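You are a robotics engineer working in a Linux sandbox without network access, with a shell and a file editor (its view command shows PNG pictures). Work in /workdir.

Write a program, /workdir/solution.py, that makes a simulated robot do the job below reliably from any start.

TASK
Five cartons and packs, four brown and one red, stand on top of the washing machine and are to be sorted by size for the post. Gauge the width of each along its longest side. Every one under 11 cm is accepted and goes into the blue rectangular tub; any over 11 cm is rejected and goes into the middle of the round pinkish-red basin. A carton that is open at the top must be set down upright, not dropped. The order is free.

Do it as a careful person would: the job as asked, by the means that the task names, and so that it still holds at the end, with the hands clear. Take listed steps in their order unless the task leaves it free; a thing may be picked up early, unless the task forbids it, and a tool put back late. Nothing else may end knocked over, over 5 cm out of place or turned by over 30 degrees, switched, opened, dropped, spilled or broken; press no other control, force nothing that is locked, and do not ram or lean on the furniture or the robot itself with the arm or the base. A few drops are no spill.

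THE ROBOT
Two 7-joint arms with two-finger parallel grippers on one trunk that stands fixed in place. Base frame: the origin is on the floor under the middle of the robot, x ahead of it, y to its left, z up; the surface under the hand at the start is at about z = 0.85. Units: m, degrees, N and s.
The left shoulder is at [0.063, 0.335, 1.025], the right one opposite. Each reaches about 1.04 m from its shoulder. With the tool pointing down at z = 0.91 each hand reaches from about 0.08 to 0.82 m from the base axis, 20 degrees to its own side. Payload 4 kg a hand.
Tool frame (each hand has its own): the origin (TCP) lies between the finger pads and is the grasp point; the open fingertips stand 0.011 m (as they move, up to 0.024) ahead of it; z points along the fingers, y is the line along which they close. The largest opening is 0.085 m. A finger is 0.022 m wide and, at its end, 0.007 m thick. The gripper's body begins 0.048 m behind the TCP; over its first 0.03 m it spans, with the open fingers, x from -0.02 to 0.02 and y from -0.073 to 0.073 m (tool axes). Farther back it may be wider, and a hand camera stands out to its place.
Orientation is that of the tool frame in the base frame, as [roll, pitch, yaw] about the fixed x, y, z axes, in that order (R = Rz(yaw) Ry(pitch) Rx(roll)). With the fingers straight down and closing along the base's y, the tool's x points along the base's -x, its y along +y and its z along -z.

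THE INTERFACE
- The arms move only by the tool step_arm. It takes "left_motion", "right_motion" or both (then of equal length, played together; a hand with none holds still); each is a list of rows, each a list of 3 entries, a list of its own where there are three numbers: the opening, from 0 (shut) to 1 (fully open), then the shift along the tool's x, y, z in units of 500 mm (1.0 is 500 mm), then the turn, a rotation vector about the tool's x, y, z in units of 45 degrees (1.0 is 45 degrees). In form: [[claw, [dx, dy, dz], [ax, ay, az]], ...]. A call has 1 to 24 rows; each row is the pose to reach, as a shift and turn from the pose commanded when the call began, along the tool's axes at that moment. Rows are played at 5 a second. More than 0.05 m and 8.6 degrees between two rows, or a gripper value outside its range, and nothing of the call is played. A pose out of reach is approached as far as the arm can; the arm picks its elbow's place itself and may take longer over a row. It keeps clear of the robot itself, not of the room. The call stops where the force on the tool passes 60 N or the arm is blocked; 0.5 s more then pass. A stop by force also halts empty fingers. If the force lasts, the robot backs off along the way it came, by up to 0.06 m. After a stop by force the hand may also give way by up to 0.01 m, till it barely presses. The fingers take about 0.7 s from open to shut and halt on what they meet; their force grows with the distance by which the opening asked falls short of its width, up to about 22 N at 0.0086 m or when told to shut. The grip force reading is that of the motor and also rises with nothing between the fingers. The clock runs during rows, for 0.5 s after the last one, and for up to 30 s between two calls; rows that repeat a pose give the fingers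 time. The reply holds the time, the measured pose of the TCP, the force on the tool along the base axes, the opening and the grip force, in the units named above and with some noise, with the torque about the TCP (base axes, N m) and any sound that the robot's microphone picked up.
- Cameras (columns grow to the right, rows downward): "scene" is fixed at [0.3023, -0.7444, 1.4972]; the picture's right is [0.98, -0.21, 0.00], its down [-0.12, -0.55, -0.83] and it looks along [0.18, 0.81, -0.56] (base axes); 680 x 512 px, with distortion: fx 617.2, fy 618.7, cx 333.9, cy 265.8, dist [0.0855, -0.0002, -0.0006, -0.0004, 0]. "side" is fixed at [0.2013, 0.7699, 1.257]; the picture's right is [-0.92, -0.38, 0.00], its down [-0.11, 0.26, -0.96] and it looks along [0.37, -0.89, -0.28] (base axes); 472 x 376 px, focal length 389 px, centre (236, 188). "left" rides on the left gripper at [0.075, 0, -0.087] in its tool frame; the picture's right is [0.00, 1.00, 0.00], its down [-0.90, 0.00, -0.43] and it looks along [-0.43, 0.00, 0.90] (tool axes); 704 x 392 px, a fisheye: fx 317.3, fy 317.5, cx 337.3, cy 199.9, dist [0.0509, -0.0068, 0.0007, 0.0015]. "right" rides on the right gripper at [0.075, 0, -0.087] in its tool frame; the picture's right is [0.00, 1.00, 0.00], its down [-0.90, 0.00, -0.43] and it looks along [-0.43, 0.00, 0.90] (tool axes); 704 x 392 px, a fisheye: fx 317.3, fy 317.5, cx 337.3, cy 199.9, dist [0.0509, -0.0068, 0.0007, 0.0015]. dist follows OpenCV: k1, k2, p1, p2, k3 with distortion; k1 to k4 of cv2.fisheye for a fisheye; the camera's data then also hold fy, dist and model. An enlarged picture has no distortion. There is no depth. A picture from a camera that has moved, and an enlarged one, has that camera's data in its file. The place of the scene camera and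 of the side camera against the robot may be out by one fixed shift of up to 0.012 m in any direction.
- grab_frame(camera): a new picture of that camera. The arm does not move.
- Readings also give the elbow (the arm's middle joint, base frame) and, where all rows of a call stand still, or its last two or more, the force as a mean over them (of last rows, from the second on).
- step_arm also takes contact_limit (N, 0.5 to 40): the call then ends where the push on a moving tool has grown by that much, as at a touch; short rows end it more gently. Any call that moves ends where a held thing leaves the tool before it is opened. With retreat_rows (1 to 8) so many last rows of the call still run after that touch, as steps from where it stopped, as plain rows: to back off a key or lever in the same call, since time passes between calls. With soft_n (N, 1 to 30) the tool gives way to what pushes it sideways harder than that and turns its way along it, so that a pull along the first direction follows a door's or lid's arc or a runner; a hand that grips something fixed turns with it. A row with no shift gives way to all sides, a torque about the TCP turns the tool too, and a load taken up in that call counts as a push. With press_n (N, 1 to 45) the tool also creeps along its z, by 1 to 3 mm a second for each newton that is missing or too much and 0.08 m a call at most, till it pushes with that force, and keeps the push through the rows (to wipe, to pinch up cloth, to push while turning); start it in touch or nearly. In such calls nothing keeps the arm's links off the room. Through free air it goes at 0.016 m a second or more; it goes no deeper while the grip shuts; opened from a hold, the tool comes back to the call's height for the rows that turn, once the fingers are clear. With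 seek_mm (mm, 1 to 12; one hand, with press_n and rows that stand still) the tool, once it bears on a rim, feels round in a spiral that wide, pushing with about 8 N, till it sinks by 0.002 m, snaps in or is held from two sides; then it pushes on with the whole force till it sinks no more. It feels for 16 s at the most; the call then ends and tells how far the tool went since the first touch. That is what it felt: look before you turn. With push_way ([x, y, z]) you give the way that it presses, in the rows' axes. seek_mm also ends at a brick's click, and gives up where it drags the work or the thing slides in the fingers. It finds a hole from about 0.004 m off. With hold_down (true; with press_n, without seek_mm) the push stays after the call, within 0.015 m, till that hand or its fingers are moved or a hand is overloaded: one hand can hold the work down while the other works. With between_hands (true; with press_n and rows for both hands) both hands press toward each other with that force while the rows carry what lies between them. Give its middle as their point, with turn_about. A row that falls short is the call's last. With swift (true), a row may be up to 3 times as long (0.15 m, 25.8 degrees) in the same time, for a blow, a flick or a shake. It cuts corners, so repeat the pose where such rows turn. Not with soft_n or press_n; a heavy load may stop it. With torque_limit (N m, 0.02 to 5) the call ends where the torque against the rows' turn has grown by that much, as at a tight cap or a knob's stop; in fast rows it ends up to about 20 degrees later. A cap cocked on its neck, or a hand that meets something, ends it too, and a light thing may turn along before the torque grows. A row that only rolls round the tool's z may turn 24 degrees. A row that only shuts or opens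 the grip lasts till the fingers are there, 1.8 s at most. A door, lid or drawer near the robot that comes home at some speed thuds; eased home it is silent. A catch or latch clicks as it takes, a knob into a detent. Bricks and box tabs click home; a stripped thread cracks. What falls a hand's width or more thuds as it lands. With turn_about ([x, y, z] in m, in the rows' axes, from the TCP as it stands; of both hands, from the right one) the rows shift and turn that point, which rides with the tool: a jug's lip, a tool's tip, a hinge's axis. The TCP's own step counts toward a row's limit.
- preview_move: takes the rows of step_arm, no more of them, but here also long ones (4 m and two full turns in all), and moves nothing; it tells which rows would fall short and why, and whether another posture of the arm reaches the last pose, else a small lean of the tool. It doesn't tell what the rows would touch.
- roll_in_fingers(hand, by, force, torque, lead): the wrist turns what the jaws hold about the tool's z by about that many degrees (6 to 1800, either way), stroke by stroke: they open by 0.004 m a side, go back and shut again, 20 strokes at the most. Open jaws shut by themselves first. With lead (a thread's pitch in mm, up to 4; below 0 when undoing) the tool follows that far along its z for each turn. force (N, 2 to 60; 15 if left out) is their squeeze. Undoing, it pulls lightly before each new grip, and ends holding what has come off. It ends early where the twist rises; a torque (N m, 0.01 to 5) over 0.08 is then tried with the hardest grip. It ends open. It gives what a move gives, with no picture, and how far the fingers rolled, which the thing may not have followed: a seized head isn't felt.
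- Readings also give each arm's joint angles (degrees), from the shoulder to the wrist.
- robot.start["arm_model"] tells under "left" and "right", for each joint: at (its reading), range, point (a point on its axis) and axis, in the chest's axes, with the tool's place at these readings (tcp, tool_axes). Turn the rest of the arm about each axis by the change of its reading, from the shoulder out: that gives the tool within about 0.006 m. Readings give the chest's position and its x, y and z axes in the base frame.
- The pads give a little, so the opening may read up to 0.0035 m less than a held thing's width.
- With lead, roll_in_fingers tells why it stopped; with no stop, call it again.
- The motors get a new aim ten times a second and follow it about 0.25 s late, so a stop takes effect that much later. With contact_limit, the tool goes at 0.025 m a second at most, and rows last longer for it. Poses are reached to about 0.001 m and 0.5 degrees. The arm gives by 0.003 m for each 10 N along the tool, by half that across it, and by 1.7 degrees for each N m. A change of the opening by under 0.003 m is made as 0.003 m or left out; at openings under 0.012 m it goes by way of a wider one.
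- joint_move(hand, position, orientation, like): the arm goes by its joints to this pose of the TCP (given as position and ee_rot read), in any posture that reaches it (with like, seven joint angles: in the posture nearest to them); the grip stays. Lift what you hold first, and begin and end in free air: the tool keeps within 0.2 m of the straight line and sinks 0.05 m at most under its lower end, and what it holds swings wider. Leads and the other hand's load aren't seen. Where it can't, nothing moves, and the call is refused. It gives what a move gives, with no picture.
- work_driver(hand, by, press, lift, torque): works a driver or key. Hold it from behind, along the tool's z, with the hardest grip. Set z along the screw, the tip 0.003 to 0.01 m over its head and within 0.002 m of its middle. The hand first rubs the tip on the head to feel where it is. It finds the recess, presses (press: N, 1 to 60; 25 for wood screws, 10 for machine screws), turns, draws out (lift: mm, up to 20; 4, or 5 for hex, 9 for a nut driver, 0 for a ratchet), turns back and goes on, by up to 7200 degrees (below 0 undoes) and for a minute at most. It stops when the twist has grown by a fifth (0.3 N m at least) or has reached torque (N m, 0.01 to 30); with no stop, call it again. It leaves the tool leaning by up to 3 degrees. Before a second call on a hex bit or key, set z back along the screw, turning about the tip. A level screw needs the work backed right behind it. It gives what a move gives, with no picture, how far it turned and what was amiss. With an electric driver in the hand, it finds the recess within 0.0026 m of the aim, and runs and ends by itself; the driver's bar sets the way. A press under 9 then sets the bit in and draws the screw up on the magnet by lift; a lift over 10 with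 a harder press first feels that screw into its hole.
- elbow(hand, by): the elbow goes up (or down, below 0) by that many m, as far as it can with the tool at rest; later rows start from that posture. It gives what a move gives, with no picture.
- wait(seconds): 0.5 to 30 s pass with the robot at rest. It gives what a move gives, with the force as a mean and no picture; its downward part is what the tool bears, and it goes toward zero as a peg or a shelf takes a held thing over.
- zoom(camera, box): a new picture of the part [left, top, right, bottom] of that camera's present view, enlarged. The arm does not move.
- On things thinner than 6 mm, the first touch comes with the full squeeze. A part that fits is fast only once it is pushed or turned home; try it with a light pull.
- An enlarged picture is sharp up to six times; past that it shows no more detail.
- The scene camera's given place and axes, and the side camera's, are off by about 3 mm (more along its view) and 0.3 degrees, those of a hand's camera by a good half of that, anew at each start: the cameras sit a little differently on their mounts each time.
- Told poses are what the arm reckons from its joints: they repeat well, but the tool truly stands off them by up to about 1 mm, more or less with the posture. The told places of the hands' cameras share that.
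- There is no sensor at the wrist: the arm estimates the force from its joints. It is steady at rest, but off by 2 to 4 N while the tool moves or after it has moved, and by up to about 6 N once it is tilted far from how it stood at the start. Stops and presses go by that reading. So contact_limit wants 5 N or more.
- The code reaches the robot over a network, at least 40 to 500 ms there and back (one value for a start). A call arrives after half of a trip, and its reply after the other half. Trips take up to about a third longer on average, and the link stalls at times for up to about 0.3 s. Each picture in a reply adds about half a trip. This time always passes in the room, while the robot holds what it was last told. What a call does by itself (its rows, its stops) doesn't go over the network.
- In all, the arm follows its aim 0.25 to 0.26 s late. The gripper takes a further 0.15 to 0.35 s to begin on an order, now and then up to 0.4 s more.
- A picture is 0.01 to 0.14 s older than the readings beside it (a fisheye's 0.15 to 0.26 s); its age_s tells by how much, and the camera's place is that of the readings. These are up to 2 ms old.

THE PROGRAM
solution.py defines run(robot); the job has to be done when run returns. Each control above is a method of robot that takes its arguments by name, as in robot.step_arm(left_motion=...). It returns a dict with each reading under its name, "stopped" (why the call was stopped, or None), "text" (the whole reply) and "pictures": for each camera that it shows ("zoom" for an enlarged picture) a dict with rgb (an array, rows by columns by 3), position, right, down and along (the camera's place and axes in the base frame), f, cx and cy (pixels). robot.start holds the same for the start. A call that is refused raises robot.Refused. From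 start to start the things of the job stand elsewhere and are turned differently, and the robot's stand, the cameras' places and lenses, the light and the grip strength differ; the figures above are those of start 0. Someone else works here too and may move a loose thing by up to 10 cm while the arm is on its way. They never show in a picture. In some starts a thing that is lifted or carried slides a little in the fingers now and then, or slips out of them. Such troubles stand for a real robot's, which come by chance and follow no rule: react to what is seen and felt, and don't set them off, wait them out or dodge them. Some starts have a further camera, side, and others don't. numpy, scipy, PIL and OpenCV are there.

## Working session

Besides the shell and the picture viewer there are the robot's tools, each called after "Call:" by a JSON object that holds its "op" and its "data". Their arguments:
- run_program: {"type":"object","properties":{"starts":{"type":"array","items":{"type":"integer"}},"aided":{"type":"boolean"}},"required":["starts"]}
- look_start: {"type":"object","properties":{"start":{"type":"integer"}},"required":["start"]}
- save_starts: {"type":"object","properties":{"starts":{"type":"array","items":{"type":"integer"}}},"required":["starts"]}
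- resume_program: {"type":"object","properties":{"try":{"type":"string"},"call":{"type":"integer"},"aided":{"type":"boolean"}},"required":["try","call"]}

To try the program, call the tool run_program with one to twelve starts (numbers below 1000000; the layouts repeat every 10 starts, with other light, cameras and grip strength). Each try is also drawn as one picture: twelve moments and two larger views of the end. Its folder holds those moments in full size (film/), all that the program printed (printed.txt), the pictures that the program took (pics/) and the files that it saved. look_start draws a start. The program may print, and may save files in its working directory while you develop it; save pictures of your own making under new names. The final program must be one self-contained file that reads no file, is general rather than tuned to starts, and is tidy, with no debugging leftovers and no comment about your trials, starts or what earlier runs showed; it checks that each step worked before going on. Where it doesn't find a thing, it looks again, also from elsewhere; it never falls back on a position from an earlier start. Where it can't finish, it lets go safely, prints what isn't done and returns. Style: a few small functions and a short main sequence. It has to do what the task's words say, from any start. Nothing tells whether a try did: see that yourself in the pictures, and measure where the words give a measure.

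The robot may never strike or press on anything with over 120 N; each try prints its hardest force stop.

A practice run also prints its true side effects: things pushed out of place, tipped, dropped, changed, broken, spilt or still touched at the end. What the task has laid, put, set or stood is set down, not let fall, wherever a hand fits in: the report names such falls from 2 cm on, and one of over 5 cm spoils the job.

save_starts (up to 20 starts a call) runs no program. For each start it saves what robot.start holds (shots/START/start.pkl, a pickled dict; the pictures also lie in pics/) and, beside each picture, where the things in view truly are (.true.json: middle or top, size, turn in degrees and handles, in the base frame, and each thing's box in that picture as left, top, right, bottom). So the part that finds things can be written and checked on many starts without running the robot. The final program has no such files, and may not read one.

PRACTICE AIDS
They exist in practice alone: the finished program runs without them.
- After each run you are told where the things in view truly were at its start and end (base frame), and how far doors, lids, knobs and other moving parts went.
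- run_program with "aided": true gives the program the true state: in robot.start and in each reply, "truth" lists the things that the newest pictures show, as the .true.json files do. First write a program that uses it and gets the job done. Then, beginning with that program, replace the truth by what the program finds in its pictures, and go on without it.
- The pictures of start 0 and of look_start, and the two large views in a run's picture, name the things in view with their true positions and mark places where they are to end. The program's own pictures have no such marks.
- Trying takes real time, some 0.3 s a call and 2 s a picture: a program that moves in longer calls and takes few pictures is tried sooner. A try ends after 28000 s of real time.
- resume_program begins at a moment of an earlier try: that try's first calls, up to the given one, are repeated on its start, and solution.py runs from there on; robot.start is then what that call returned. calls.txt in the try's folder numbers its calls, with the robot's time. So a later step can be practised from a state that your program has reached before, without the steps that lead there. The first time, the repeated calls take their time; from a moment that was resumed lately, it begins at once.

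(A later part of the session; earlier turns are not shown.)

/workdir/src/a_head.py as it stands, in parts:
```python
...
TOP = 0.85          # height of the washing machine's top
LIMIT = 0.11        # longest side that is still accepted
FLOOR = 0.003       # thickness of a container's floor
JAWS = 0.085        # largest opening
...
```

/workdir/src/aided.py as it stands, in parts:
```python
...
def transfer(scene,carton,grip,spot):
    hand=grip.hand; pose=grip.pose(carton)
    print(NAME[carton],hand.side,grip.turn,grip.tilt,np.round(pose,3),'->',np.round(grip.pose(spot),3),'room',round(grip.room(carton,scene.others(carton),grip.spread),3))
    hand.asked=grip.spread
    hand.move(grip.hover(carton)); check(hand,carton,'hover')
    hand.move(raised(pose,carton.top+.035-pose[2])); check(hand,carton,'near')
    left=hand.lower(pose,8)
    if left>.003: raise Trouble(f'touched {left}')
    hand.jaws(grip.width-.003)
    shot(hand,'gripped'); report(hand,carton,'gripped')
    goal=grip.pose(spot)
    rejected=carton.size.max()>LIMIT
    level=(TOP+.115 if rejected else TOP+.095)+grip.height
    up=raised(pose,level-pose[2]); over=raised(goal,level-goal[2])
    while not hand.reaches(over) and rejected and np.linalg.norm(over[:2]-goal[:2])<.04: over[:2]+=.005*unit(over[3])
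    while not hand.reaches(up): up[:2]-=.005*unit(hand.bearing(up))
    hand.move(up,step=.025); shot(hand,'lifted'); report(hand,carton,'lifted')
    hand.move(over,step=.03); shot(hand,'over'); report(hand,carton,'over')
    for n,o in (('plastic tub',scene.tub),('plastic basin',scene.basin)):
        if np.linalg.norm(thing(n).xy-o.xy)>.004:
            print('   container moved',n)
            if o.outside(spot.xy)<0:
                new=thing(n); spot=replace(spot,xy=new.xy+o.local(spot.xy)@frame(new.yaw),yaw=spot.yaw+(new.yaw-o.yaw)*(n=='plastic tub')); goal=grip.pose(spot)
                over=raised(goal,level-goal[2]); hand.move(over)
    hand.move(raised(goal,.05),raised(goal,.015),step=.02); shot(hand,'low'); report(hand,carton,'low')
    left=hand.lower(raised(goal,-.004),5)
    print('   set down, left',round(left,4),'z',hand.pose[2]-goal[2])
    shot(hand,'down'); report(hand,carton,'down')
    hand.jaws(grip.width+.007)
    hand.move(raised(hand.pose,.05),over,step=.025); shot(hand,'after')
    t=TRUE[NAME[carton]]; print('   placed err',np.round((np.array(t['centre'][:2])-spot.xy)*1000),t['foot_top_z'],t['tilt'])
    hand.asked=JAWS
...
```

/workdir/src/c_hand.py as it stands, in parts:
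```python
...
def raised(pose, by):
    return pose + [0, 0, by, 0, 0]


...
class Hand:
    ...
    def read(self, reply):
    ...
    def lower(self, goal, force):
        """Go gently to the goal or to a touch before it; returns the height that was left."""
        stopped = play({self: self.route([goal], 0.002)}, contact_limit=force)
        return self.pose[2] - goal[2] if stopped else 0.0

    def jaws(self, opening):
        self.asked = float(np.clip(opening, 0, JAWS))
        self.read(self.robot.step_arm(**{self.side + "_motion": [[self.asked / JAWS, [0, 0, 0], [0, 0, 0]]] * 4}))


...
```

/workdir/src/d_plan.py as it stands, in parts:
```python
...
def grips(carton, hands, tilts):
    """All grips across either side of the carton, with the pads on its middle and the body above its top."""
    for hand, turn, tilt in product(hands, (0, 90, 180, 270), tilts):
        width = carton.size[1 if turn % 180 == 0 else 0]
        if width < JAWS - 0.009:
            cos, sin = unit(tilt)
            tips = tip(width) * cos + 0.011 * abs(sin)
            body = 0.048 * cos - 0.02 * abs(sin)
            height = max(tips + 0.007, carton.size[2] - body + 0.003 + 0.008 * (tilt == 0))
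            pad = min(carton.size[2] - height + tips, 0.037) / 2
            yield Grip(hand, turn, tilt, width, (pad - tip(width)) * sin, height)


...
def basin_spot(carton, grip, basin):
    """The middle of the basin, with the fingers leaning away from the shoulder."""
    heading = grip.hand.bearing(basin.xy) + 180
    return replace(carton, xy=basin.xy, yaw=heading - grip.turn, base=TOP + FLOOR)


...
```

```bash
cd /workdir; grep -v "truth" runs/004_start0/printed.txt | head -34; ls runs/004_start0
```

```text
plan time 0.1
poppy seed parcel right 90 0 [ 3.95e-01  7.90e-02  8.81e-01 -1.97e+02  0.00e+00] -> [   0.55    -0.23     0.884 -180.       0.   ] room 0.041
   gripped open 0.0752 F 20.0 rel [-0.2 -0.4  1.6] dyaw 0.0 tilt 0 foot [0.85, 0.918]
   lifted open 0.0725 F 21.9 rel [ 0.5 -0.1  4.4] dyaw 0.1 tilt 0 foot [0.934, 1.002]
   over open 0.0725 F 21.5 rel [0.  0.5 4.2] dyaw -0.0 tilt 0 foot [0.939, 1.007]
   low open 0.0725 F 22.2 rel [-0.  -0.1  4.2] dyaw -0.0 tilt 0 foot [0.86, 0.928]
   set down, left 0.0124 z 0.008399999999999963
   down open 0.0725 F 21.9 rel [ 0.4 -0.   4.4] dyaw -0.0 tilt 0 foot [0.854, 0.922]
   placed err [1. 0.] [0.854, 0.922] 0
plan time 0.0
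tea box left 0 -30 [ 4.76e-01 -8.90e-02  8.99e-01  1.56e+02 -3.00e+01] -> [ 8.06000e-01  2.10000e-02  9.02000e-01  1.57091e+02 -3.00000e+01] room 0.014
   gripped open 0.0672 F 8.6 rel [-7.4 -0.3 13.5] dyaw 0.1 tilt 0 foot [0.85, 0.928]
   lifted open 0.0655 F 5.6 rel [-8.2  0.4 15. ] dyaw 0.1 tilt 0 foot [0.953, 1.033]
   over open 0.0655 F 5.5 rel [-7.6 -0.  14.7] dyaw -0.3 tilt 1 foot [0.959, 1.039]
   low open 0.0655 F 5.6 rel [-7.4  0.2 14.9] dyaw -0.3 tilt 1 foot [0.864, 0.944]
   set down, left 0.0218 z 0.0177692193816531
   down open 0.0655 F 5.9 rel [-6.8  0.8 14.8] dyaw -0.2 tilt 1 foot [0.863, 0.944]
   placed err [ 2. -1.] [0.863, 0.945] 1
plan time 0.3
bean seed box right 270 0 [ 4.92e-01  8.20e-02  8.73e-01 -1.66e+02  0.00e+00] -> [   0.495   -0.23     0.876 -180.       0.   ] room 0.051
   gripped open 0.0697 F 4.4 rel [-0.1  0.7 13.4] dyaw 0.0 tilt 0 foot [0.85, 0.87]
   lifted open 0.0697 F 4.5 rel [-0.1  0.7 12.9] dyaw 0.0 tilt 0 foot [0.945, 0.966]
   over open 0.0697 F 4.5 rel [ 0.3 -0.1 13.3] dyaw -0.0 tilt 1 foot [0.945, 0.965]
   low open 0.0697 F 4.6 rel [-0.1  0.9 13.3] dyaw 0.0 tilt 1 foot [0.867, 0.888]
   set down, left 0.0046 z 0.0006335167357894855
   down open 0.0697 F 3.9 rel [-0.3  0.2 13.1] dyaw -0.0 tilt 0 foot [0.854, 0.874]
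   placed err [0. 0.] [0.854, 0.874] 0
plan time 0.1
pea seed box left 90 0 [  0.563   0.227   0.873 181.      0.   ] -> [  0.438  -0.23    0.876 180.      0.   ] room 0.075
   gripped open 0.0697 F 4.3 rel [-0.3  0.4 13.6] dyaw -0.1 tilt 0 foot [0.85, 0.87]
   lifted open 0.0697 F 3.9 rel [-0.3  0.6 13.9] dyaw -0.6 tilt 1 foot [0.945, 0.966]
   over open 0.0697 F 4.4 rel [-1.1  0.5 13.3] dyaw -0.1 tilt 0 foot [0.944, 0.964]
   low open 0.0697 F 4.4 rel [-0.7 -0.  13.2] dyaw -0.1 tilt 0 foot [0.868, 0.889]
   set down, left 0.0 z -0.0005664832642104933
calls.txt
film
film.png
log.pkl
pics
printed.txt
solution.py
```

View /workdir/runs/004_start0/film.png

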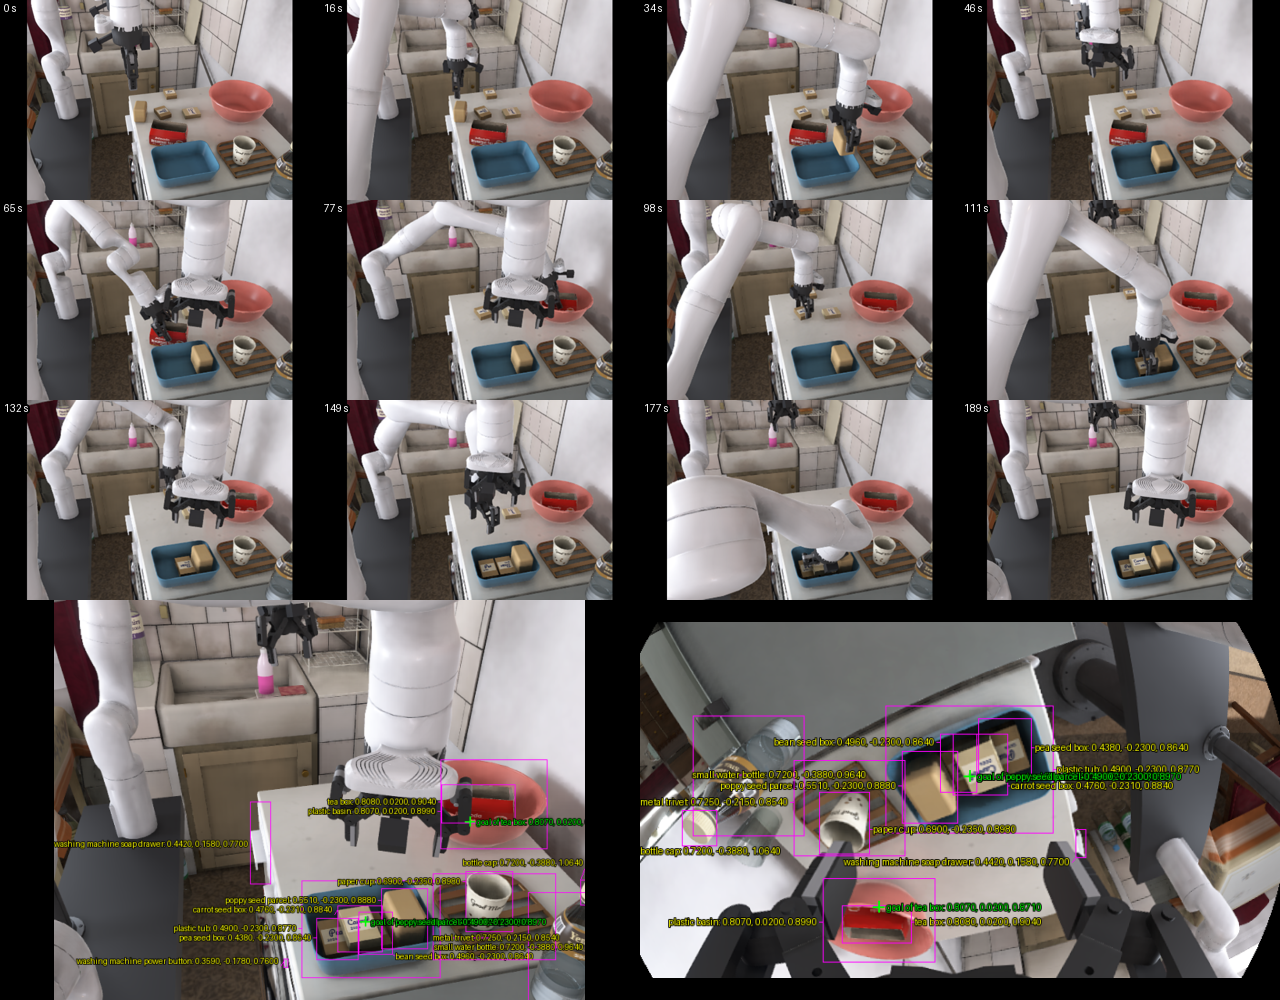

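```bash
cd /workdir; cat > logs.py <<'E'
import pickle,cv2,glob,numpy as np
def load(d):
    L=pickle.load(open(d+'/log.pkl','rb'))
    for e in L: e['pic']['rgb']=cv2.imdecode(e['pic']['rgb'],cv2.IMREAD_COLOR)
    return L
def sheet(ims,cols,f,scale=1):
    h=max(i.shape[0] for i in ims);w=max(i.shape[1] for i in ims)
    ims=[cv2.copyMakeBorder(i if i.ndim==3 else cv2.cvtColor(i,cv2.COLOR_GRAY2RGB),0,h-i.shape[0]+2,0,w-i.shape[1]+2,0) for i in ims]
    ims+=[np.zeros_like(ims[0])]*(-len(ims)%cols)
    M=np.vstack([np.hstack(ims[i:i+cols]) for i in range(0,len(ims),cols)])
    cv2.imwrite(f,cv2.resize(M,None,fx=scale,fy=scale,interpolation=cv2.INTER_AREA)[:,:,::-1])
E
python3 -c "
from logs import *
L=load('runs/004_start0');print([(i,e['tag']) for i,e in enumerate(L)][:40])
sheet([L[i]['pic']['rgb'] for i in (0,1,2,3,4,5,8,16,17,20,28,29,32,33,56)],3,'my/a.png',.9)
"
```

```text
[(0, 'survey'), (1, 'survey'), (2, 'survey'), (3, 'survey'), (4, 'hover'), (5, 'near'), (6, 'gripped'), (7, 'lifted'), (8, 'over'), (9, 'low'), (10, 'down'), (11, 'after'), (12, 'survey'), (13, 'survey'), (14, 'survey'), (15, 'survey'), (16, 'hover'), (17, 'near'), (18, 'gripped'), (19, 'lifted'), (20, 'over'), (21, 'low'), (22, 'down'), (23, 'after'), (24, 'survey'), (25, 'survey'), (26, 'survey'), (27, 'survey'), (28, 'hover'), (29, 'near'), (30, 'gripped'), (31, 'lifted'), (32, 'over'), (33, 'low'), (34, 'down'), (35, 'after'), (36, 'survey'), (37, 'survey'), (38, 'survey'), (39, 'survey')]
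```

View /workdir/my/a.png

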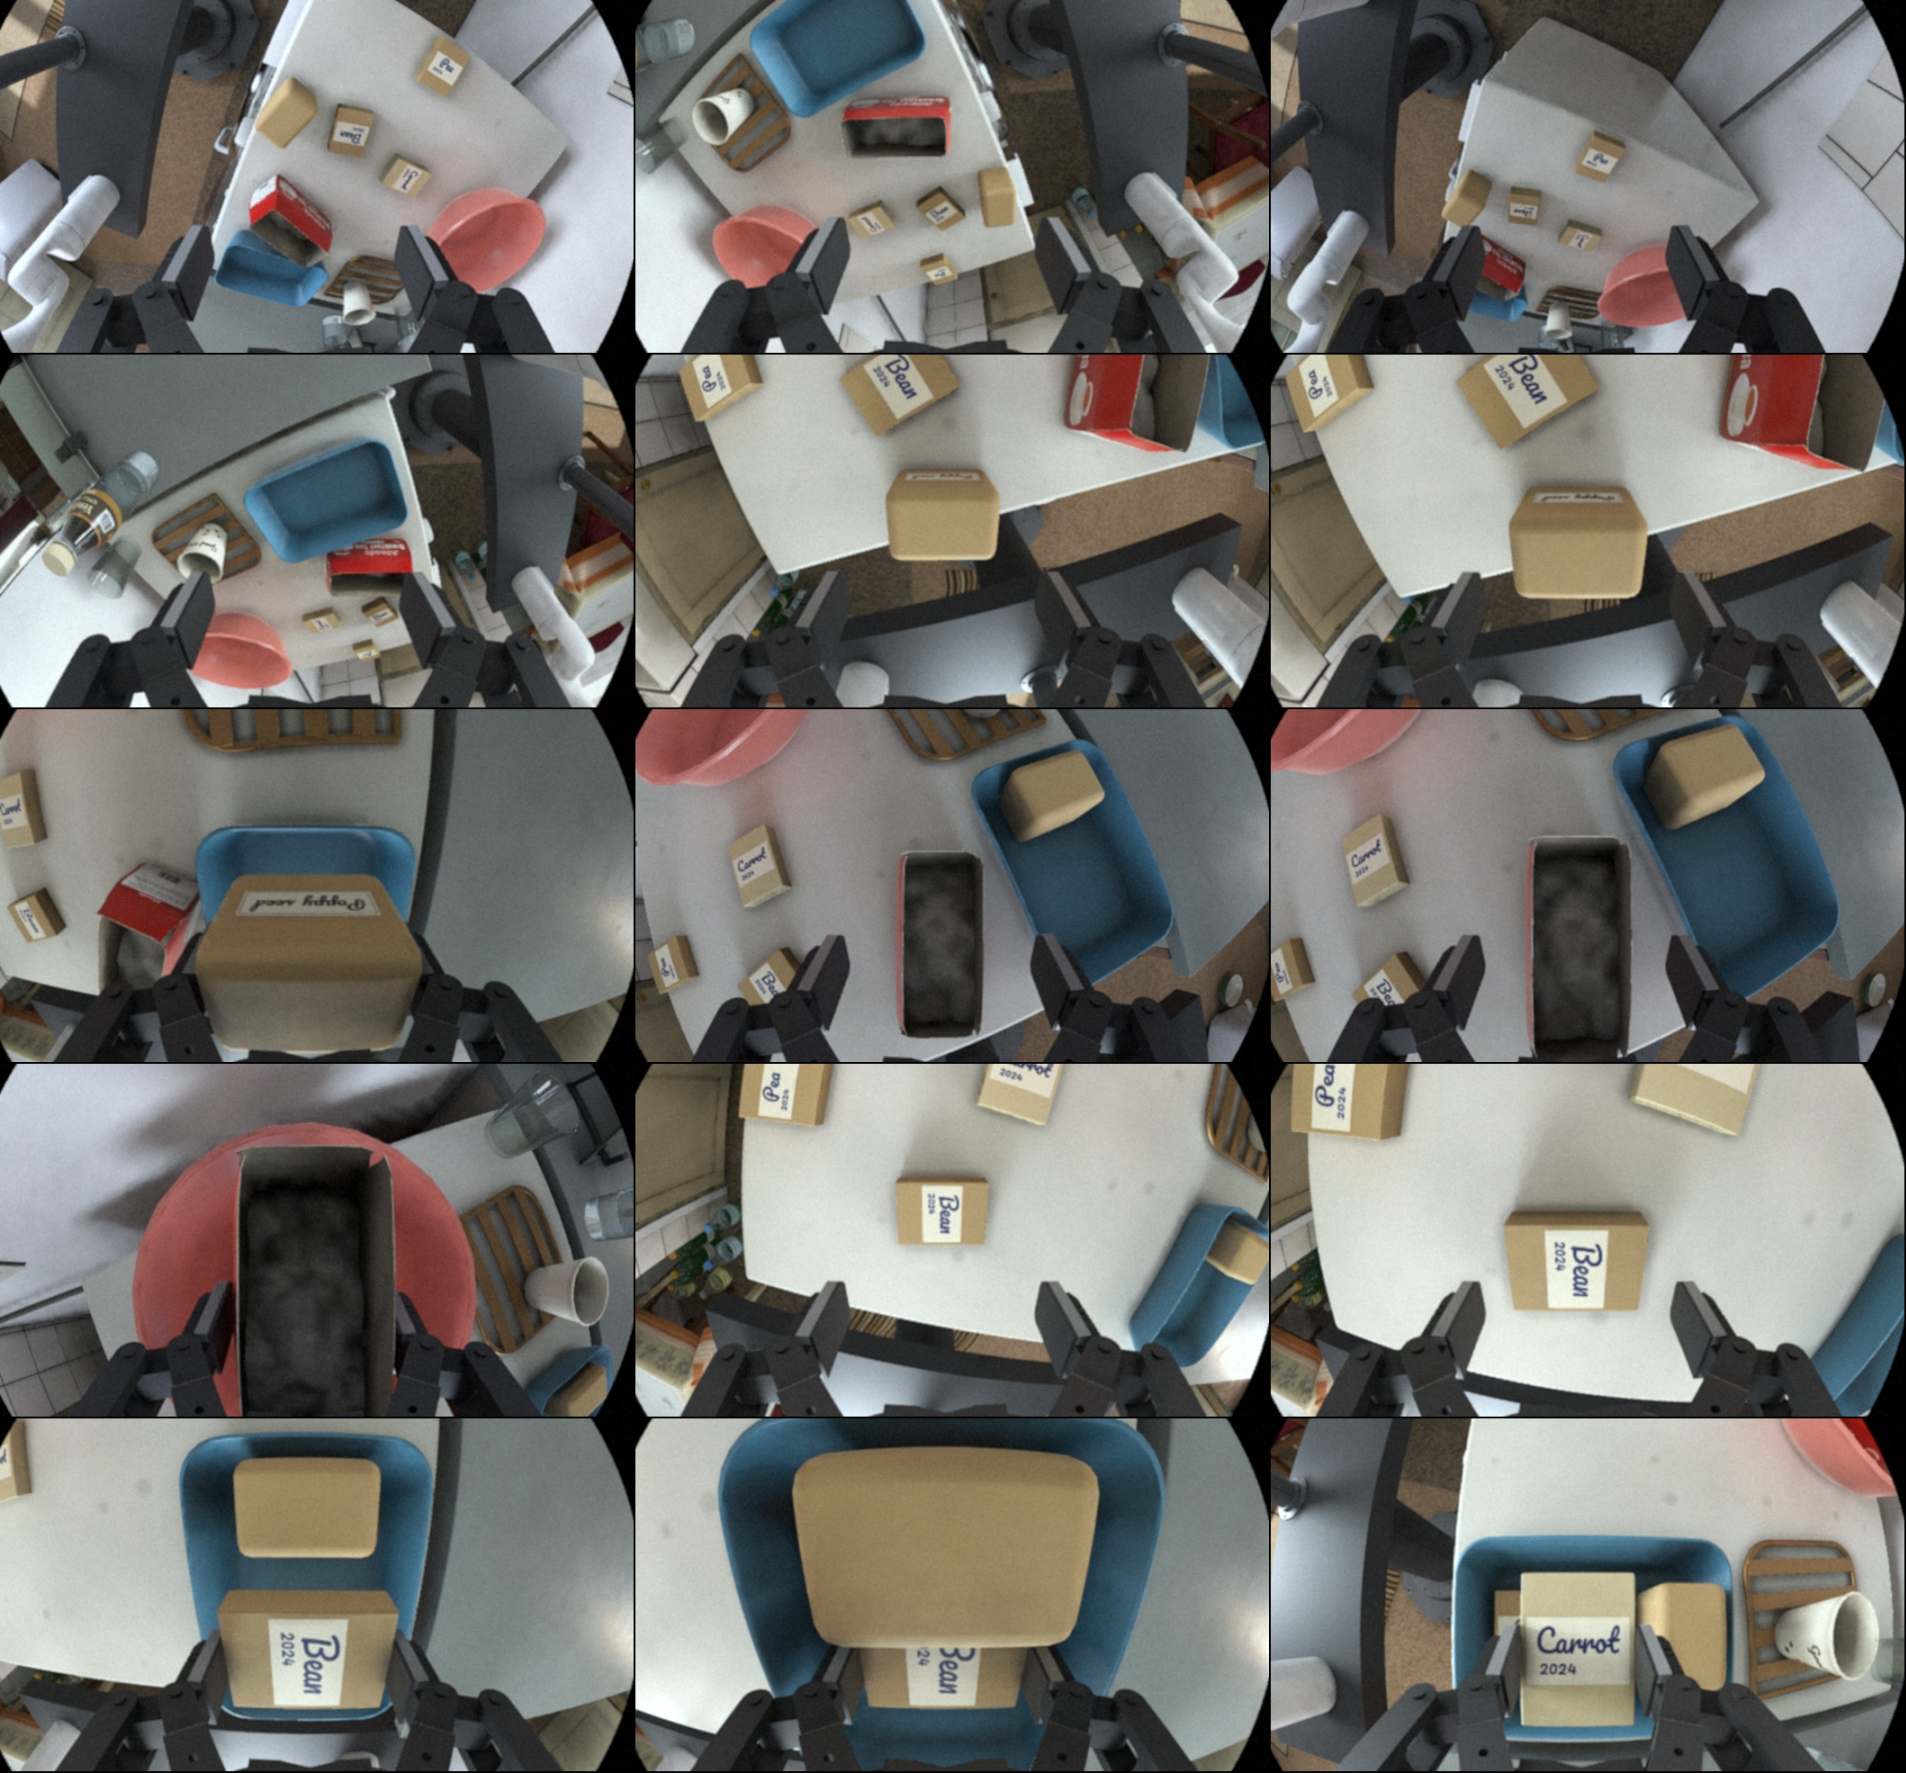

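```bash
cd /workdir; python3 - <<'E'
import re
s=open('src/d_plan.py').read()
s=s.replace("""            body = 0.048 * cos - 0.02 * abs(sin)
            height = max(tips + 0.007, carton.size[2] - body + 0.003 + 0.008 * (tilt == 0))
""","""            depth = 0.026 if carton.kind == "red" else 0.024 * cos - 0.012 * abs(sin)
            height = max(tips + 0.007, carton.size[2] - depth)
""")
s=s.replace("yaw=heading - grip.turn, base=TOP + FLOOR)","yaw=heading - grip.turn, base=TOP + 0.013)")
open('src/d_plan.py','w').write(s)
s=open('src/a_head.py').read()
s=s.replace("FLOOR = 0.003 ","FLOOR = 0.004 ")
open('src/a_head.py','w').write(s)
s=open('src/aided.py').read()
s=s.replace("LOG=[]","""LOG=[]
import builtins
np.set_printoptions(suppress=True,linewidth=200)
DET=open('details.txt','a') if __name__!='solution' else None
def print(*a):
    builtins.print(*a,file=DET,flush=True)
    if a[0] in('TROUBLE','left over','survey stop','   container moved'): builtins.print(*a)
""")
s=s.replace("hand.jaws(grip.width-.003)","hand.jaws(grip.width-.004)")
s=s.replace("left=hand.lower(raised(goal,-.004),5)","left=hand.lower(raised(goal,-.006),5)")
open('src/aided.py','w').write(s)
E
cat src/a_head.py src/c_hand.py src/d_plan.py src/aided.py > solution.py; python3 -c "import solution"
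```

```text
(no output)
```

Call:
{"op": "run_program", "data": {"starts": [1,2,3,5,7,9], "aided": true}}

```text
start 1: the program ran to its end; ended at 291 s after 169 calls; force stops 0; side effects: none; picture: runs/005_start1/film.png
truly, at the start (base frame, m): tea box middle [0.53, -0.045, 0.889], turned 167.0 degrees; plastic basin middle [0.849, 0.177, 0.899], turned -6.0 degrees; bean seed box middle [0.454, 0.218, 0.86], turned 42.0 degrees; plastic tub middle [0.551, -0.218, 0.877], turned -5.0 degrees; pea seed box middle [0.613, 0.196, 0.86], turned -170.0 degrees; carrot seed box middle [0.652, 0.069, 0.86], turned -134.0 degrees; poppy seed parcel middle [0.512, 0.096, 0.884], turned 9.0 degrees; washing machine program dial middle [0.401, -0.023, 0.776], turned to -0.0 degrees (shut 0.0, open 315.0); washing machine power button middle [0.409, -0.178, 0.76], slid to -0.0 (shut 0.0, open 0.002); paper cup middle [0.74, -0.235, 0.898], turned -10.0 degrees; washing machine soap drawer middle [0.492, 0.158, 0.77], slid to 0.0 (shut 0.0, open 0.2); bottle cap middle [0.77, -0.388, 1.064], turned -20.0 degrees; metal trivet middle [0.775, -0.215, 0.854], turned 4.0 degrees
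truly, at the end (base frame, m): tea box middle [0.849, 0.176, 0.905], turned 168.0 degrees; plastic basin middle [0.849, 0.177, 0.899], turned -6.0 degrees; bean seed box middle [0.555, -0.219, 0.864], turned 175.0 degrees; plastic tub middle [0.551, -0.218, 0.877], turned -5.0 degrees; pea seed box middle [0.535, -0.217, 0.884], turned 175.0 degrees; carrot seed box middle [0.497, -0.214, 0.864], turned 175.0 degrees; poppy seed parcel middle [0.611, -0.223, 0.888], turned 85.0 degrees; bottle cap middle [0.77, -0.388, 1.064], turned -20.0 degrees; small water bottle middle [0.77, -0.388, 0.964], turned -20.0 degrees; paper cup middle [0.74, -0.235, 0.898], turned -10.0 degrees; washing machine soap drawer middle [0.492, 0.158, 0.77], slid to 0.0 (shut 0.0, open 0.2); washing machine power button middle [0.409, -0.178, 0.76], slid to -0.0 (shut 0.0, open 0.002); metal trivet middle [0.775, -0.215, 0.854], turned 4.0 degrees
truly, parts that move: washing machine program dial turns from 0 (shut) to 315 (open) degrees: -0 at the start, -0 to -0 on the way, -0 at the end; washing machine power button slides from 0 (shut) to 2 (open) mm: -0 at the start, -0 to -0 on the way, -0 at the end; washing machine soap drawer slides from 0 (shut) to 200 (open) mm: 0 at the start, 0 to 0 on the way, 0 at the end; washing machine start button slides from 0 (shut) to 2 (open) mm: -0 at the start, -0 to -0 on the way, -0 at the end
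TROUBLE moved near [  0.613   0.195   0.905 279.999   0.2  ] 0.0724
left over []

start 2: the program ran to its end; ended at 223 s after 153 calls; force stops 0; side effects: none; picture: runs/005_start2/film.png
truly, at the start (base frame, m): tea box middle [0.517, -0.047, 0.889], turned -7.0 degrees; plastic basin middle [0.805, 0.12, 0.899], turned 0.0 degrees; bean seed box middle [0.513, 0.2, 0.86], turned -161.0 degrees; plastic tub middle [0.482, -0.209, 0.877], turned 171.0 degrees; pea seed box middle [0.628, 0.279, 0.86], turned 24.0 degrees; carrot seed box middle [0.639, 0.139, 0.86], turned -13.0 degrees; poppy seed parcel middle [0.538, 0.054, 0.884], turned -125.0 degrees; paper cup middle [0.69, -0.185, 0.898], turned -10.0 degrees; bottle cap middle [0.72, -0.338, 1.064], turned -20.0 degrees; small water bottle middle [0.72, -0.338, 0.964], turned -20.0 degrees; metal trivet middle [0.725, -0.165, 0.854], turned 4.0 degrees; washing machine program dial middle [0.351, 0.027, 0.776], turned to -0.0 degrees (shut 0.0, open 315.0); washing machine soap drawer middle [0.442, 0.208, 0.77], slid to 0.0 (shut 0.0, open 0.2)
truly, at the end (base frame, m): tea box middle [0.805, 0.12, 0.905], turned -16.0 degrees; plastic basin middle [0.805, 0.12, 0.899], turned 0.0 degrees; bean seed box middle [0.429, -0.201, 0.864], turned 171.0 degrees; plastic tub middle [0.482, -0.209, 0.877], turned 171.0 degrees; pea seed box middle [0.486, -0.21, 0.864], turned -9.0 degrees; carrot seed box middle [0.441, -0.202, 0.884], turned -9.0 degrees; poppy seed parcel middle [0.542, -0.219, 0.888], turned -99.0 degrees; bottle cap middle [0.72, -0.338, 1.064], turned -20.0 degrees; small water bottle middle [0.72, -0.338, 0.964], turned -20.0 degrees; paper cup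 middle [0.69, -0.185, 0.898], turned -10.0 degrees; washing machine soap drawer middle [0.442, 0.208, 0.77], slid to 0.0 (shut 0.0, open 0.2); metal trivet middle [0.725, -0.165, 0.854], turned 4.0 degrees; standing mirror middle [0.846, -0.527, 1.084], turned -92.0 degrees
truly, parts that move: washing machine program dial turns from 0 (shut) to 315 (open) degrees: -0 at the start, -0 to -0 on the way, -0 at the end; washing machine soap drawer slides from 0 (shut) to 200 (open) mm: 0 at the start, 0 to 0 on the way, 0 at the end
left over []

start 3: the program crashed; ended at 205 s after 126 calls; force stops 0; side effects: none; picture: runs/005_start3/film.png
truly, at the start (base frame, m): tea box middle [0.51, -0.114, 0.889], turned -56.0 degrees; plastic basin middle [0.827, -0.046, 0.899], turned 90.0 degrees; bean seed box middle [0.442, 0.181, 0.86], turned 48.0 degrees; plastic tub middle [0.448, -0.301, 0.877], turned 16.0 degrees; pea seed box middle [0.609, 0.164, 0.86], turned -79.0 degrees; carrot seed box middle [0.612, 0.04, 0.86], turned -107.0 degrees; poppy seed parcel middle [0.617, -0.047, 0.884], turned -90.0 degrees; washing machine soap drawer middle [0.442, 0.108, 0.77], slid to 0.0 (shut 0.0, open 0.2); bottle cap middle [0.72, -0.438, 1.064], turned -20.0 degrees; paper cup middle [0.69, -0.285, 0.898], turned -10.0 degrees; washing machine power button middle [0.359, -0.228, 0.76], slid to -0.0 (shut 0.0, open 0.002); washing machine start button middle [0.359, -0.333, 0.76], slid to -0.0 (shut 0.0, open 0.002); washing machine program dial middle [0.351, -0.073, 0.776], turned to -0.0 degrees (shut 0.0, open 315.0); small water bottle middle [0.72, -0.438, 0.964], turned -20.0 degrees
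truly, at the end (base frame, m): tea box middle [0.826, -0.045, 0.905], turned 21.0 degrees; plastic basin middle [0.827, -0.046, 0.899], turned 90.0 degrees; bean seed box middle [0.397, -0.316, 0.864], turned 16.0 degrees; plastic tub middle [0.449, -0.301, 0.877], turned 16.0 degrees; pea seed box middle [0.409, -0.312, 0.884], turned -164.0 degrees; carrot seed box middle [0.452, -0.3, 0.864], turned 16.0 degrees; poppy seed parcel middle [0.506, -0.284, 0.888], turned -74.0 degrees; washing machine power button middle [0.359, -0.228, 0.76], slid to -0.0 (shut 0.0, open 0.002); paper cup middle [0.69, -0.285, 0.898], turned -10.0 degrees; washing machine program dial middle [0.351, -0.073, 0.776], turned to -0.0 degrees (shut 0.0, open 315.0); bottle cap middle [0.72, -0.438, 1.064], turned -20.0 degrees; metal trivet middle [0.725, -0.265, 0.854], turned 4.0 degrees; small water bottle middle [0.72, -0.438, 0.964], turned -20.0 degrees; washing machine soap drawer middle [0.442, 0.108, 0.77], slid to 0.0 (shut 0.0, open 0.2)
truly, parts that move: washing machine soap drawer slides from 0 (shut) to 200 (open) mm: 0 at the start, 0 to 0 on the way, 0 at the end; washing machine power button slides from 0 (shut) to 2 (open) mm: -0 at the start, -0 to -0 on the way, -0 at the end; washing machine start button slides from 0 (shut) to 2 (open) mm: -0 at the start, -0 to -0 on the way, -0 at the end; washing machine program dial turns from 0 (shut) to 315 (open) degrees: -0 at the start, -0 to -0 on the way, -0 at the end
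Traceback (most recent call last):
  File "solution.py", line 434, in run
    scene=survey(hands)
  File "solution.py", line 381, in survey
    st=play({h:h.route([np.multiply(pose,[1,h.sign,1,h.sign,1])],0.045) for h in hands})
  File "solution.py", line 199, in play
    reply = robot.step_arm(**{hand.side + "_motion": hand.rows(route[np.minimum(chunk, len(route) - 1)])
Refused: row 1 steps farther than a row can; nothing moved

start 5: the program ran to its end; ended at 260 s after 146 calls; force stops 0; side effects: none; picture: runs/005_start5/film.png
truly, at the start (base frame, m): tea box middle [0.602, -0.097, 0.889], turned 95.0 degrees; plastic basin middle [0.803, -0.008, 0.899], turned -84.0 degrees; bean seed box middle [0.416, 0.101, 0.86], turned 82.0 degrees; plastic tub middle [0.471, -0.309, 0.877], turned 176.0 degrees; pea seed box middle [0.517, 0.194, 0.86], turned -87.0 degrees; carrot seed box middle [0.591, 0.056, 0.86], turned -171.0 degrees; poppy seed parcel middle [0.475, -0.031, 0.884], turned -141.0 degrees; paper cup middle [0.69, -0.285, 0.898], turned -10.0 degrees; washing machine soap drawer middle [0.442, 0.108, 0.77], slid to 0.0 (shut 0.0, open 0.2); washing machine power button middle [0.359, -0.228, 0.76], slid to -0.0 (shut 0.0, open 0.002); washing machine program dial middle [0.351, -0.073, 0.776], turned to -0.0 degrees (shut 0.0, open 315.0); bottle cap middle [0.72, -0.438, 1.064], turned -20.0 degrees; metal trivet middle [0.725, -0.265, 0.854], turned 4.0 degrees; small water bottle middle [0.72, -0.438, 0.964], turned -20.0 degrees
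truly, at the end (base frame, m): tea box middle [0.803, -0.007, 0.905], turned 24.0 degrees; plastic basin middle [0.804, -0.008, 0.899], turned -84.0 degrees; bean seed box middle [0.475, -0.309, 0.864], turned 176.0 degrees; plastic tub middle [0.471, -0.309, 0.877], turned 176.0 degrees; pea seed box middle [0.455, -0.308, 0.884], turned 176.0 degrees; carrot seed box middle [0.418, -0.305, 0.864], turned 176.0 degrees; poppy seed parcel middle [0.531, -0.313, 0.888], turned -94.0 degrees; bottle cap middle [0.72, -0.438, 1.064], turned -20.0 degrees; small water bottle middle [0.72, -0.438, 0.964], turned -20.0 degrees; paper cup middle [0.69, -0.285, 0.898], turned -10.0 degrees; metal trivet middle [0.725, -0.265, 0.854], turned 4.0 degrees; washing machine soap drawer middle [0.442, 0.108, 0.77], slid to 0.0 (shut 0.0, open 0.2)
truly, parts that move: washing machine soap drawer slides from 0 (shut) to 200 (open) mm: 0 at the start, 0 to 0 on the way, 0 at the end; washing machine power button slides from 0 (shut) to 2 (open) mm: -0 at the start, -0 to -0 on the way, -0 at the end; washing machine program dial turns from 0 (shut) to 315 (open) degrees: -0 at the start, -0 to -0 on the way, -0 at the end; washing machine start button slides from 0 (shut) to 2 (open) mm: -0 at the start, -0 to -0 on the way, -0 at the end
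TROUBLE moved near [0.591 0.056 0.905 9.    0.1  ] 0.0851
left over []

start 7: the program ran to its end; ended at 321 s after 180 calls; force stops 0; side effects: none; picture: runs/005_start7/film.png
truly, at the start (base frame, m): tea box middle [0.54, -0.02, 0.889], turned 0.0 degrees; plastic basin middle [0.852, 0.201, 0.899], turned 94.0 degrees; bean seed box middle [0.534, 0.212, 0.86], turned 10.0 degrees; plastic tub middle [0.56, -0.162, 0.877], turned 9.0 degrees; pea seed box middle [0.625, 0.265, 0.86], turned 94.0 degrees; carrot seed box middle [0.717, -0.02, 0.86], turned -107.0 degrees; poppy seed parcel middle [0.501, 0.078, 0.884], turned -55.0 degrees; washing machine power button middle [0.409, -0.128, 0.76], slid to -0.0 (shut 0.0, open 0.002); washing machine program dial middle [0.401, 0.027, 0.776], turned to -0.0 degrees (shut 0.0, open 315.0)
truly, at the end (base frame, m): tea box middle [0.853, 0.202, 0.905], turned -9.0 degrees; plastic basin middle [0.853, 0.201, 0.899], turned 94.0 degrees; bean seed box middle [0.563, -0.161, 0.864], turned 9.0 degrees; plastic tub middle [0.56, -0.162, 0.877], turned 9.0 degrees; pea seed box middle [0.507, -0.17, 0.864], turned 9.0 degrees; carrot seed box middle [0.544, -0.164, 0.884], turned -171.0 degrees; poppy seed parcel middle [0.62, -0.152, 0.888], turned -81.0 degrees; bottle cap middle [0.77, -0.338, 1.064], turned -20.0 degrees; small water bottle middle [0.77, -0.338, 0.964], turned -20.0 degrees; paper cup middle [0.74, -0.185, 0.898], turned -10.0 degrees; washing machine soap drawer middle [0.492, 0.208, 0.77], slid to 0.0 (shut 0.0, open 0.2); washing machine power button middle [0.409, -0.128, 0.76], slid to -0.0 (shut 0.0, open 0.002)
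truly, parts that move: washing machine power button slides from 0 (shut) to 2 (open) mm: -0 at the start, -0 to -0 on the way, -0 at the end; washing machine program dial turns from 0 (shut) to 315 (open) degrees: -0 at the start, -0 to -0 on the way, -0 at the end; washing machine soap drawer slides from 0 (shut) to 200 (open) mm: 0 at the start, 0 to 0 on the way, 0 at the end; washing machine start button slides from 0 (shut) to 2 (open) mm: -0 at the start, -0 to -0 on the way, -0 at the end
left over []

start 9: the program ran to its end; ended at 309 s after 211 calls; force stops 0; side effects: none; picture: runs/005_start9/film.png
truly, at the start (base frame, m): tea box middle [0.54, -0.07, 0.889], turned 0.0 degrees; plastic basin middle [0.879, 0.079, 0.899], turned -179.0 degrees; bean seed box middle [0.503, 0.229, 0.86], turned 30.0 degrees; plastic tub middle [0.57, -0.225, 0.877], turned -92.0 degrees; pea seed box middle [0.691, 0.249, 0.86], turned 101.0 degrees; carrot seed box middle [0.645, 0.05, 0.86], turned -157.0 degrees; poppy seed parcel middle [0.519, 0.03, 0.884], turned -63.0 degrees; washing machine program dial middle [0.401, -0.023, 0.776], turned to -0.0 degrees (shut 0.0, open 315.0); washing machine soap drawer middle [0.492, 0.158, 0.77], slid to 0.0 (shut 0.0, open 0.2); paper cup middle [0.74, -0.235, 0.898], turned -10.0 degrees; bottle cap middle [0.77, -0.388, 1.064], turned -20.0 degrees; metal trivet middle [0.775, -0.215, 0.854], turned 4.0 degrees; small water bottle middle [0.77, -0.388, 0.964], turned -20.0 degrees
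truly, at the end (base frame, m): tea box middle [0.88, 0.078, 0.905], turned -18.0 degrees; plastic basin middle [0.88, 0.078, 0.899], turned -178.0 degrees; bean seed box middle [0.57, -0.231, 0.864], turned 88.0 degrees; plastic tub middle [0.571, -0.228, 0.877], turned -92.0 degrees; pea seed box middle [0.574, -0.172, 0.864], turned 87.0 degrees; carrot seed box middle [0.571, -0.211, 0.884], turned -93.0 degrees; poppy seed parcel middle [0.569, -0.287, 0.888], turned -2.0 degrees; bottle cap middle [0.77, -0.388, 1.064], turned -20.0 degrees; small water bottle middle [0.77, -0.388, 0.964], turned -20.0 degrees; paper cup middle [0.74, -0.235, 0.898], turned -10.0 degrees; washing machine soap drawer middle [0.492, 0.158, 0.77], slid to 0.0 (shut 0.0, open 0.2); metal trivet middle [0.775, -0.215, 0.854], turned 4.0 degrees
truly, parts that move: washing machine program dial turns from 0 (shut) to 315 (open) degrees: -0 at the start, -0 to -0 on the way, -0 at the end; washing machine soap drawer slides from 0 (shut) to 200 (open) mm: 0 at the start, 0 to 0 on the way, 0 at the end; washing machine start button slides from 0 (shut) to 2 (open) mm: -0 at the start, -0 to -0 on the way, -0 at the end
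TROUBLE moved near [  0.644   0.05    0.906 293.1     0.1  ] 0.0719
TROUBLE touched 0.009199999999999986 [  0.541  -0.07    0.911 180.325 -35.107] 0.0853
left over []
```

```bash
cd /workdir; for s in 1 5 9; do echo == $s; grep -B3 -A3 -E "TROUBLE" runs/005_start$s/details.txt | cut -c1-170; done; echo; grep -hE "^[a-z].*room" runs/005_start{1,2,3,5,7,9}/details.txt | cut -c1-130 | awk '{$1=$1};1'; tail -5 runs/005_start3/details.txt;  tail -3 runs/005_start3/calls.txt
```

```text
== 1
plan time 1.4
pea seed box left 0 0 [  0.613   0.196   0.878 280.      0.   ] -> [  0.52    0.1     0.878 280.      0.   ] room 0.047
   truth near pea seed box [0.613, 0.196, 0.86] -170.0 -> [0.554, 0.221, 0.86] -171.0 0 [0.052, 0.07, 0.02]
TROUBLE moved near [  0.613   0.195   0.905 279.999   0.2  ] 0.0724
   trouble open 0.0724 F 0.1 rel [ 35.8 -53.6  45.5] dyaw -1.0 tilt 0 foot [0.85, 0.87]
plan time 1.6
bean seed box left 180 0 [  0.454   0.218   0.878 312.      0.   ] -> [ 0.46   0.1    0.878 -3.     0.   ] room 0.026
== 5
plan time 0.6
carrot seed box right 90 0 [0.591 0.056 0.873 9.    0.   ] -> [   0.417   -0.305    0.877 -184.       0.   ] room 0.045
   truth near carrot seed box [0.591, 0.056, 0.86] -171.0 -> [0.559, -0.014, 0.86] -172.0 0 [0.052, 0.07, 0.02]
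TROUBLE moved near [0.591 0.056 0.905 9.    0.1  ] 0.0851
   trouble open 0.0851 F 0.1 rel [ 43.  -64.   45.4] dyaw -1.0 tilt 0 foot [0.85, 0.87]
plan time 0.7
carrot seed box right 270 0 [   0.559   -0.014    0.873 -172.       0.   ] -> [   0.417   -0.305    0.877 -184.       0.   ] room 0.022
== 9
plan time 1.4
carrot seed box left 0 0 [  0.645   0.05    0.878 293.      0.   ] -> [  0.58    0.06    0.878 293.      0.   ] room 0.042
   truth near carrot seed box [0.645, 0.05, 0.86] -157.0 -> [0.685, 0.001, 0.86] -156.0 0 [0.052, 0.07, 0.02]
TROUBLE moved near [  0.644   0.05    0.906 293.1     0.1  ] 0.0719
   truth trouble carrot seed box [0.685, 0.001, 0.86] -156.0 -> [0.692, -0.008, 0.86] -156.0 0 [0.052, 0.07, 0.02]
   trouble open 0.0719 F 0.1 rel [-72.2  20.9  45.6] dyaw 0.9 tilt 0 foot [0.85, 0.87]
plan time 1.2
--
   placed err [ 0. -1.] [0.874, 0.894] 0
plan time 0.0
tea box left 180 -35 [  0.54   -0.07    0.902 180.    -35.   ] -> [  0.879   0.079   0.915 162.582 -35.   ] room -0.002
TROUBLE touched 0.009199999999999986 [  0.541  -0.07    0.911 180.325 -35.107] 0.0853
   trouble open 0.0853 F 0.2 rel [-13.5  -0.5  17.6] dyaw -0.3 tilt 0 foot [0.85, 0.928]
plan time 0.0
tea box left 180 -35 [  0.54   -0.07    0.902 180.    -35.   ] -> [  0.879   0.079   0.915 162.582 -35.   ] room -0.002

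poppy seed parcel right 90 0 [ 0.512 0.096 0.894 -261. 0. ] -> [ 0.611 -0.223 0.898 -185. 0. ] room
tea box left 0 -30 [ 0.53 -0.045 0.902 167. -30. ] -> [ 0.849 0.177 0.915 168.634 -30. ] room 0.03
pea seed box left 0 0 [ 0.613 0.196 0.878 280. 0. ] -> [ 0.52 0.1 0.878 280. 0. ] room 0.047
bean seed box left 180 0 [ 0.454 0.218 0.878 312. 0. ] -> [ 0.46 0.1 0.878 -3. 0. ] room 0.026
bean seed box right 270 0 [ 0.46 0.1 0.873 -273. 0. ] -> [ 0.555 -0.218 0.877 -185. 0. ] room 0.
carrot seed box left 270 -20 [ 0.65 0.067 0.876 226. -20. ] -> [ 0.494 -0.213 0.88 175. -20. ] room 0.037
pea seed box left 270 -20 [ 0.551 0.22 0.876 189. -20. ] -> [ 0.532 -0.216 0.9 175. -20. ] room 0.111
poppy seed parcel right 270 -20 [ 0.539 0.053 0.9 -215. -20. ] -> [ 0.542 -0.219 0.904 -189. -20. ] r
tea box left 180 -30 [ 0.517 -0.047 0.902 173. -30. ] -> [ 0.805 0.12 0.915 163.841 -30. ] room 0.021
pea seed box left 180 0 [ 0.628 0.279 0.878 294. 0. ] -> [ 0.52 0.06 0.878 294. 0. ] room 0.042
pea seed box right 90 0 [ 0.52 0.06 0.873 -156. 0. ] -> [ 0.486 -0.21 0.877 -189. 0. ] room 0.03
bean seed box left 270 0 [ 0.513 0.2 0.873 199. 0. ] -> [ 0.43 -0.201 0.877 171. 0. ] room 0.055
carrot seed box left 90 -20 [ 0.636 0.14 0.876 167. -20. ] -> [ 0.437 -0.202 0.9 171. -20. ] room 0.021
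poppy seed parcel right 270 0 [ 0.617 -0.047 0.894 -180. 0. ] -> [ 0.506 -0.284 0.898 -164. 0. ] roo
tea box right 180 -30 [ 0.51 -0.114 0.902 -236. -30. ] -> [ 0.827 -0.046 0.915 -159.28 -30. ] room 0.061
carrot seed box right 90 0 [ 0.612 0.04 0.873 -287. 0. ] -> [ 0.452 -0.3 0.877 -164. 0. ] room 0
bean seed box right 90 0 [ 0.442 0.181 0.873 -132. 0. ] -> [ 0.397 -0.316 0.877 -164. 0. ] room 0.0
pea seed box left 180 -20 [ 0.604 0.163 0.88 191. -20. ] -> [ 0.407 -0.308 0.904 106. -20. ] room 0.128
poppy seed parcel right 270 0 [ 0.475 -0.031 0.894 -231. 0. ] -> [ 0.531 -0.313 0.898 -184. 0. ] roo
tea box right 180 -30 [ 0.602 -0.097 0.902 -85. -30. ] -> [ 0.803 -0.008 0.915 -156.16 -30. ] room 0.032
bean seed box right 270 0 [ 0.416 0.101 0.873 -278. 0. ] -> [ 0.475 -0.309 0.877 -184. 0. ] room 0.
carrot seed box right 90 0 [0.591 0.056 0.873 9. 0. ] -> [ 0.417 -0.305 0.877 -184. 0. ] room 0.045
carrot seed box right 270 0 [ 0.559 -0.014 0.873 -172. 0. ] -> [ 0.417 -0.305 0.877 -184. 0. ] room
pea seed box right 270 -20 [ 0.517 0.191 0.876 -87. -20. ] -> [ 0.452 -0.308 0.9 -184. -20. ] room 0.136
tea box left 180 0 [ 0.54 -0.02 0.902 180. 0. ] -> [ 0.44 -0.02 0.902 180. 0. ] room 0.014
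tea box left 180 -30 [ 0.44 -0.019 0.902 180. -30. ] -> [ 0.852 0.201 0.915 170.361 -30. ] room 0.034
poppy seed parcel right 270 0 [ 0.501 0.078 0.894 -145. 0. ] -> [ 0.619 -0.153 0.898 -171. 0. ] roo
bean seed box left 90 0 [ 0.534 0.212 0.873 190. 0. ] -> [ 0.54 0.1 0.873 190. 0. ] room 0.044
bean seed box right 90 0 [ 0.539 0.1 0.873 -170. 0. ] -> [ 0.563 -0.162 0.877 -171. 0. ] room 0.0
pea seed box left 90 0 [ 0.625 0.265 0.873 274. 0. ] -> [ 0.507 -0.17 0.877 189. 0. ] room 0.041
carrot seed box right 270 -20 [ 0.716 -0.023 0.876 -107. -20. ] -> [ 0.541 -0.165 0.9 -171. -20. ] roo
poppy seed parcel left 0 0 [ 0.519 0.03 0.894 297. 0. ] -> [ 0.5 0.06 0.894 297. 0. ] room 0.019
poppy seed parcel right 270 0 [ 0.5 0.06 0.894 -153. 0. ] -> [ 0.568 -0.285 0.898 -92. 0. ] room 0.0
carrot seed box left 0 0 [ 0.645 0.05 0.878 293. 0. ] -> [ 0.58 0.06 0.878 293. 0. ] room 0.042
bean seed box left 180 0 [ 0.503 0.229 0.878 300. 0. ] -> [ 0.5 0.1 0.878 300. 0. ] room 0.084
bean seed box right 90 0 [ 0.5 0.1 0.873 -150. 0. ] -> [ 0.57 -0.228 0.877 -92. 0. ] room 0.063
pea seed box left 270 -20 [ 0.69 0.252 0.876 101. -20. ] -> [ 0.573 -0.167 0.88 87. -20. ] room 0.074
carrot seed box left 180 -30 [ 0.689 -0.001 0.881 114. -30. ] -> [ 0.564 -0.207 0.905 177. -30. ] room 0.019
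tea box left 180 -35 [ 0.54 -0.07 0.902 180. -35. ] -> [ 0.879 0.079 0.915 162.582 -35. ] room -0.002
tea box left 180 -35 [ 0.54 -0.07 0.902 180. -35. ] -> [ 0.879 0.079 0.915 162.582 -35. ] room -0.002
   low open 0.0517 F 6.5 rel [-2.8 -1.6 19.8] dyaw 0.2 tilt 2 foot [0.888, 0.911]
   set down, left 0.0056 z -0.00038690079923753284
   truth down pea seed box [0.408, -0.311, 0.9] -164.0 -> [0.409, -0.312, 0.884] -164.0 0 [0.052, 0.07, 0.02]
   down open 0.0517 F 6.5 rel [-2.9 -0.6 20.3] dyaw 0.2 tilt 0 foot [0.874, 0.894]
   placed err [0. 1.] [0.874, 0.894] 0
123 203.3 s step_arm
124 203.5 s grab_frame
125 204.7 s step_arm
```

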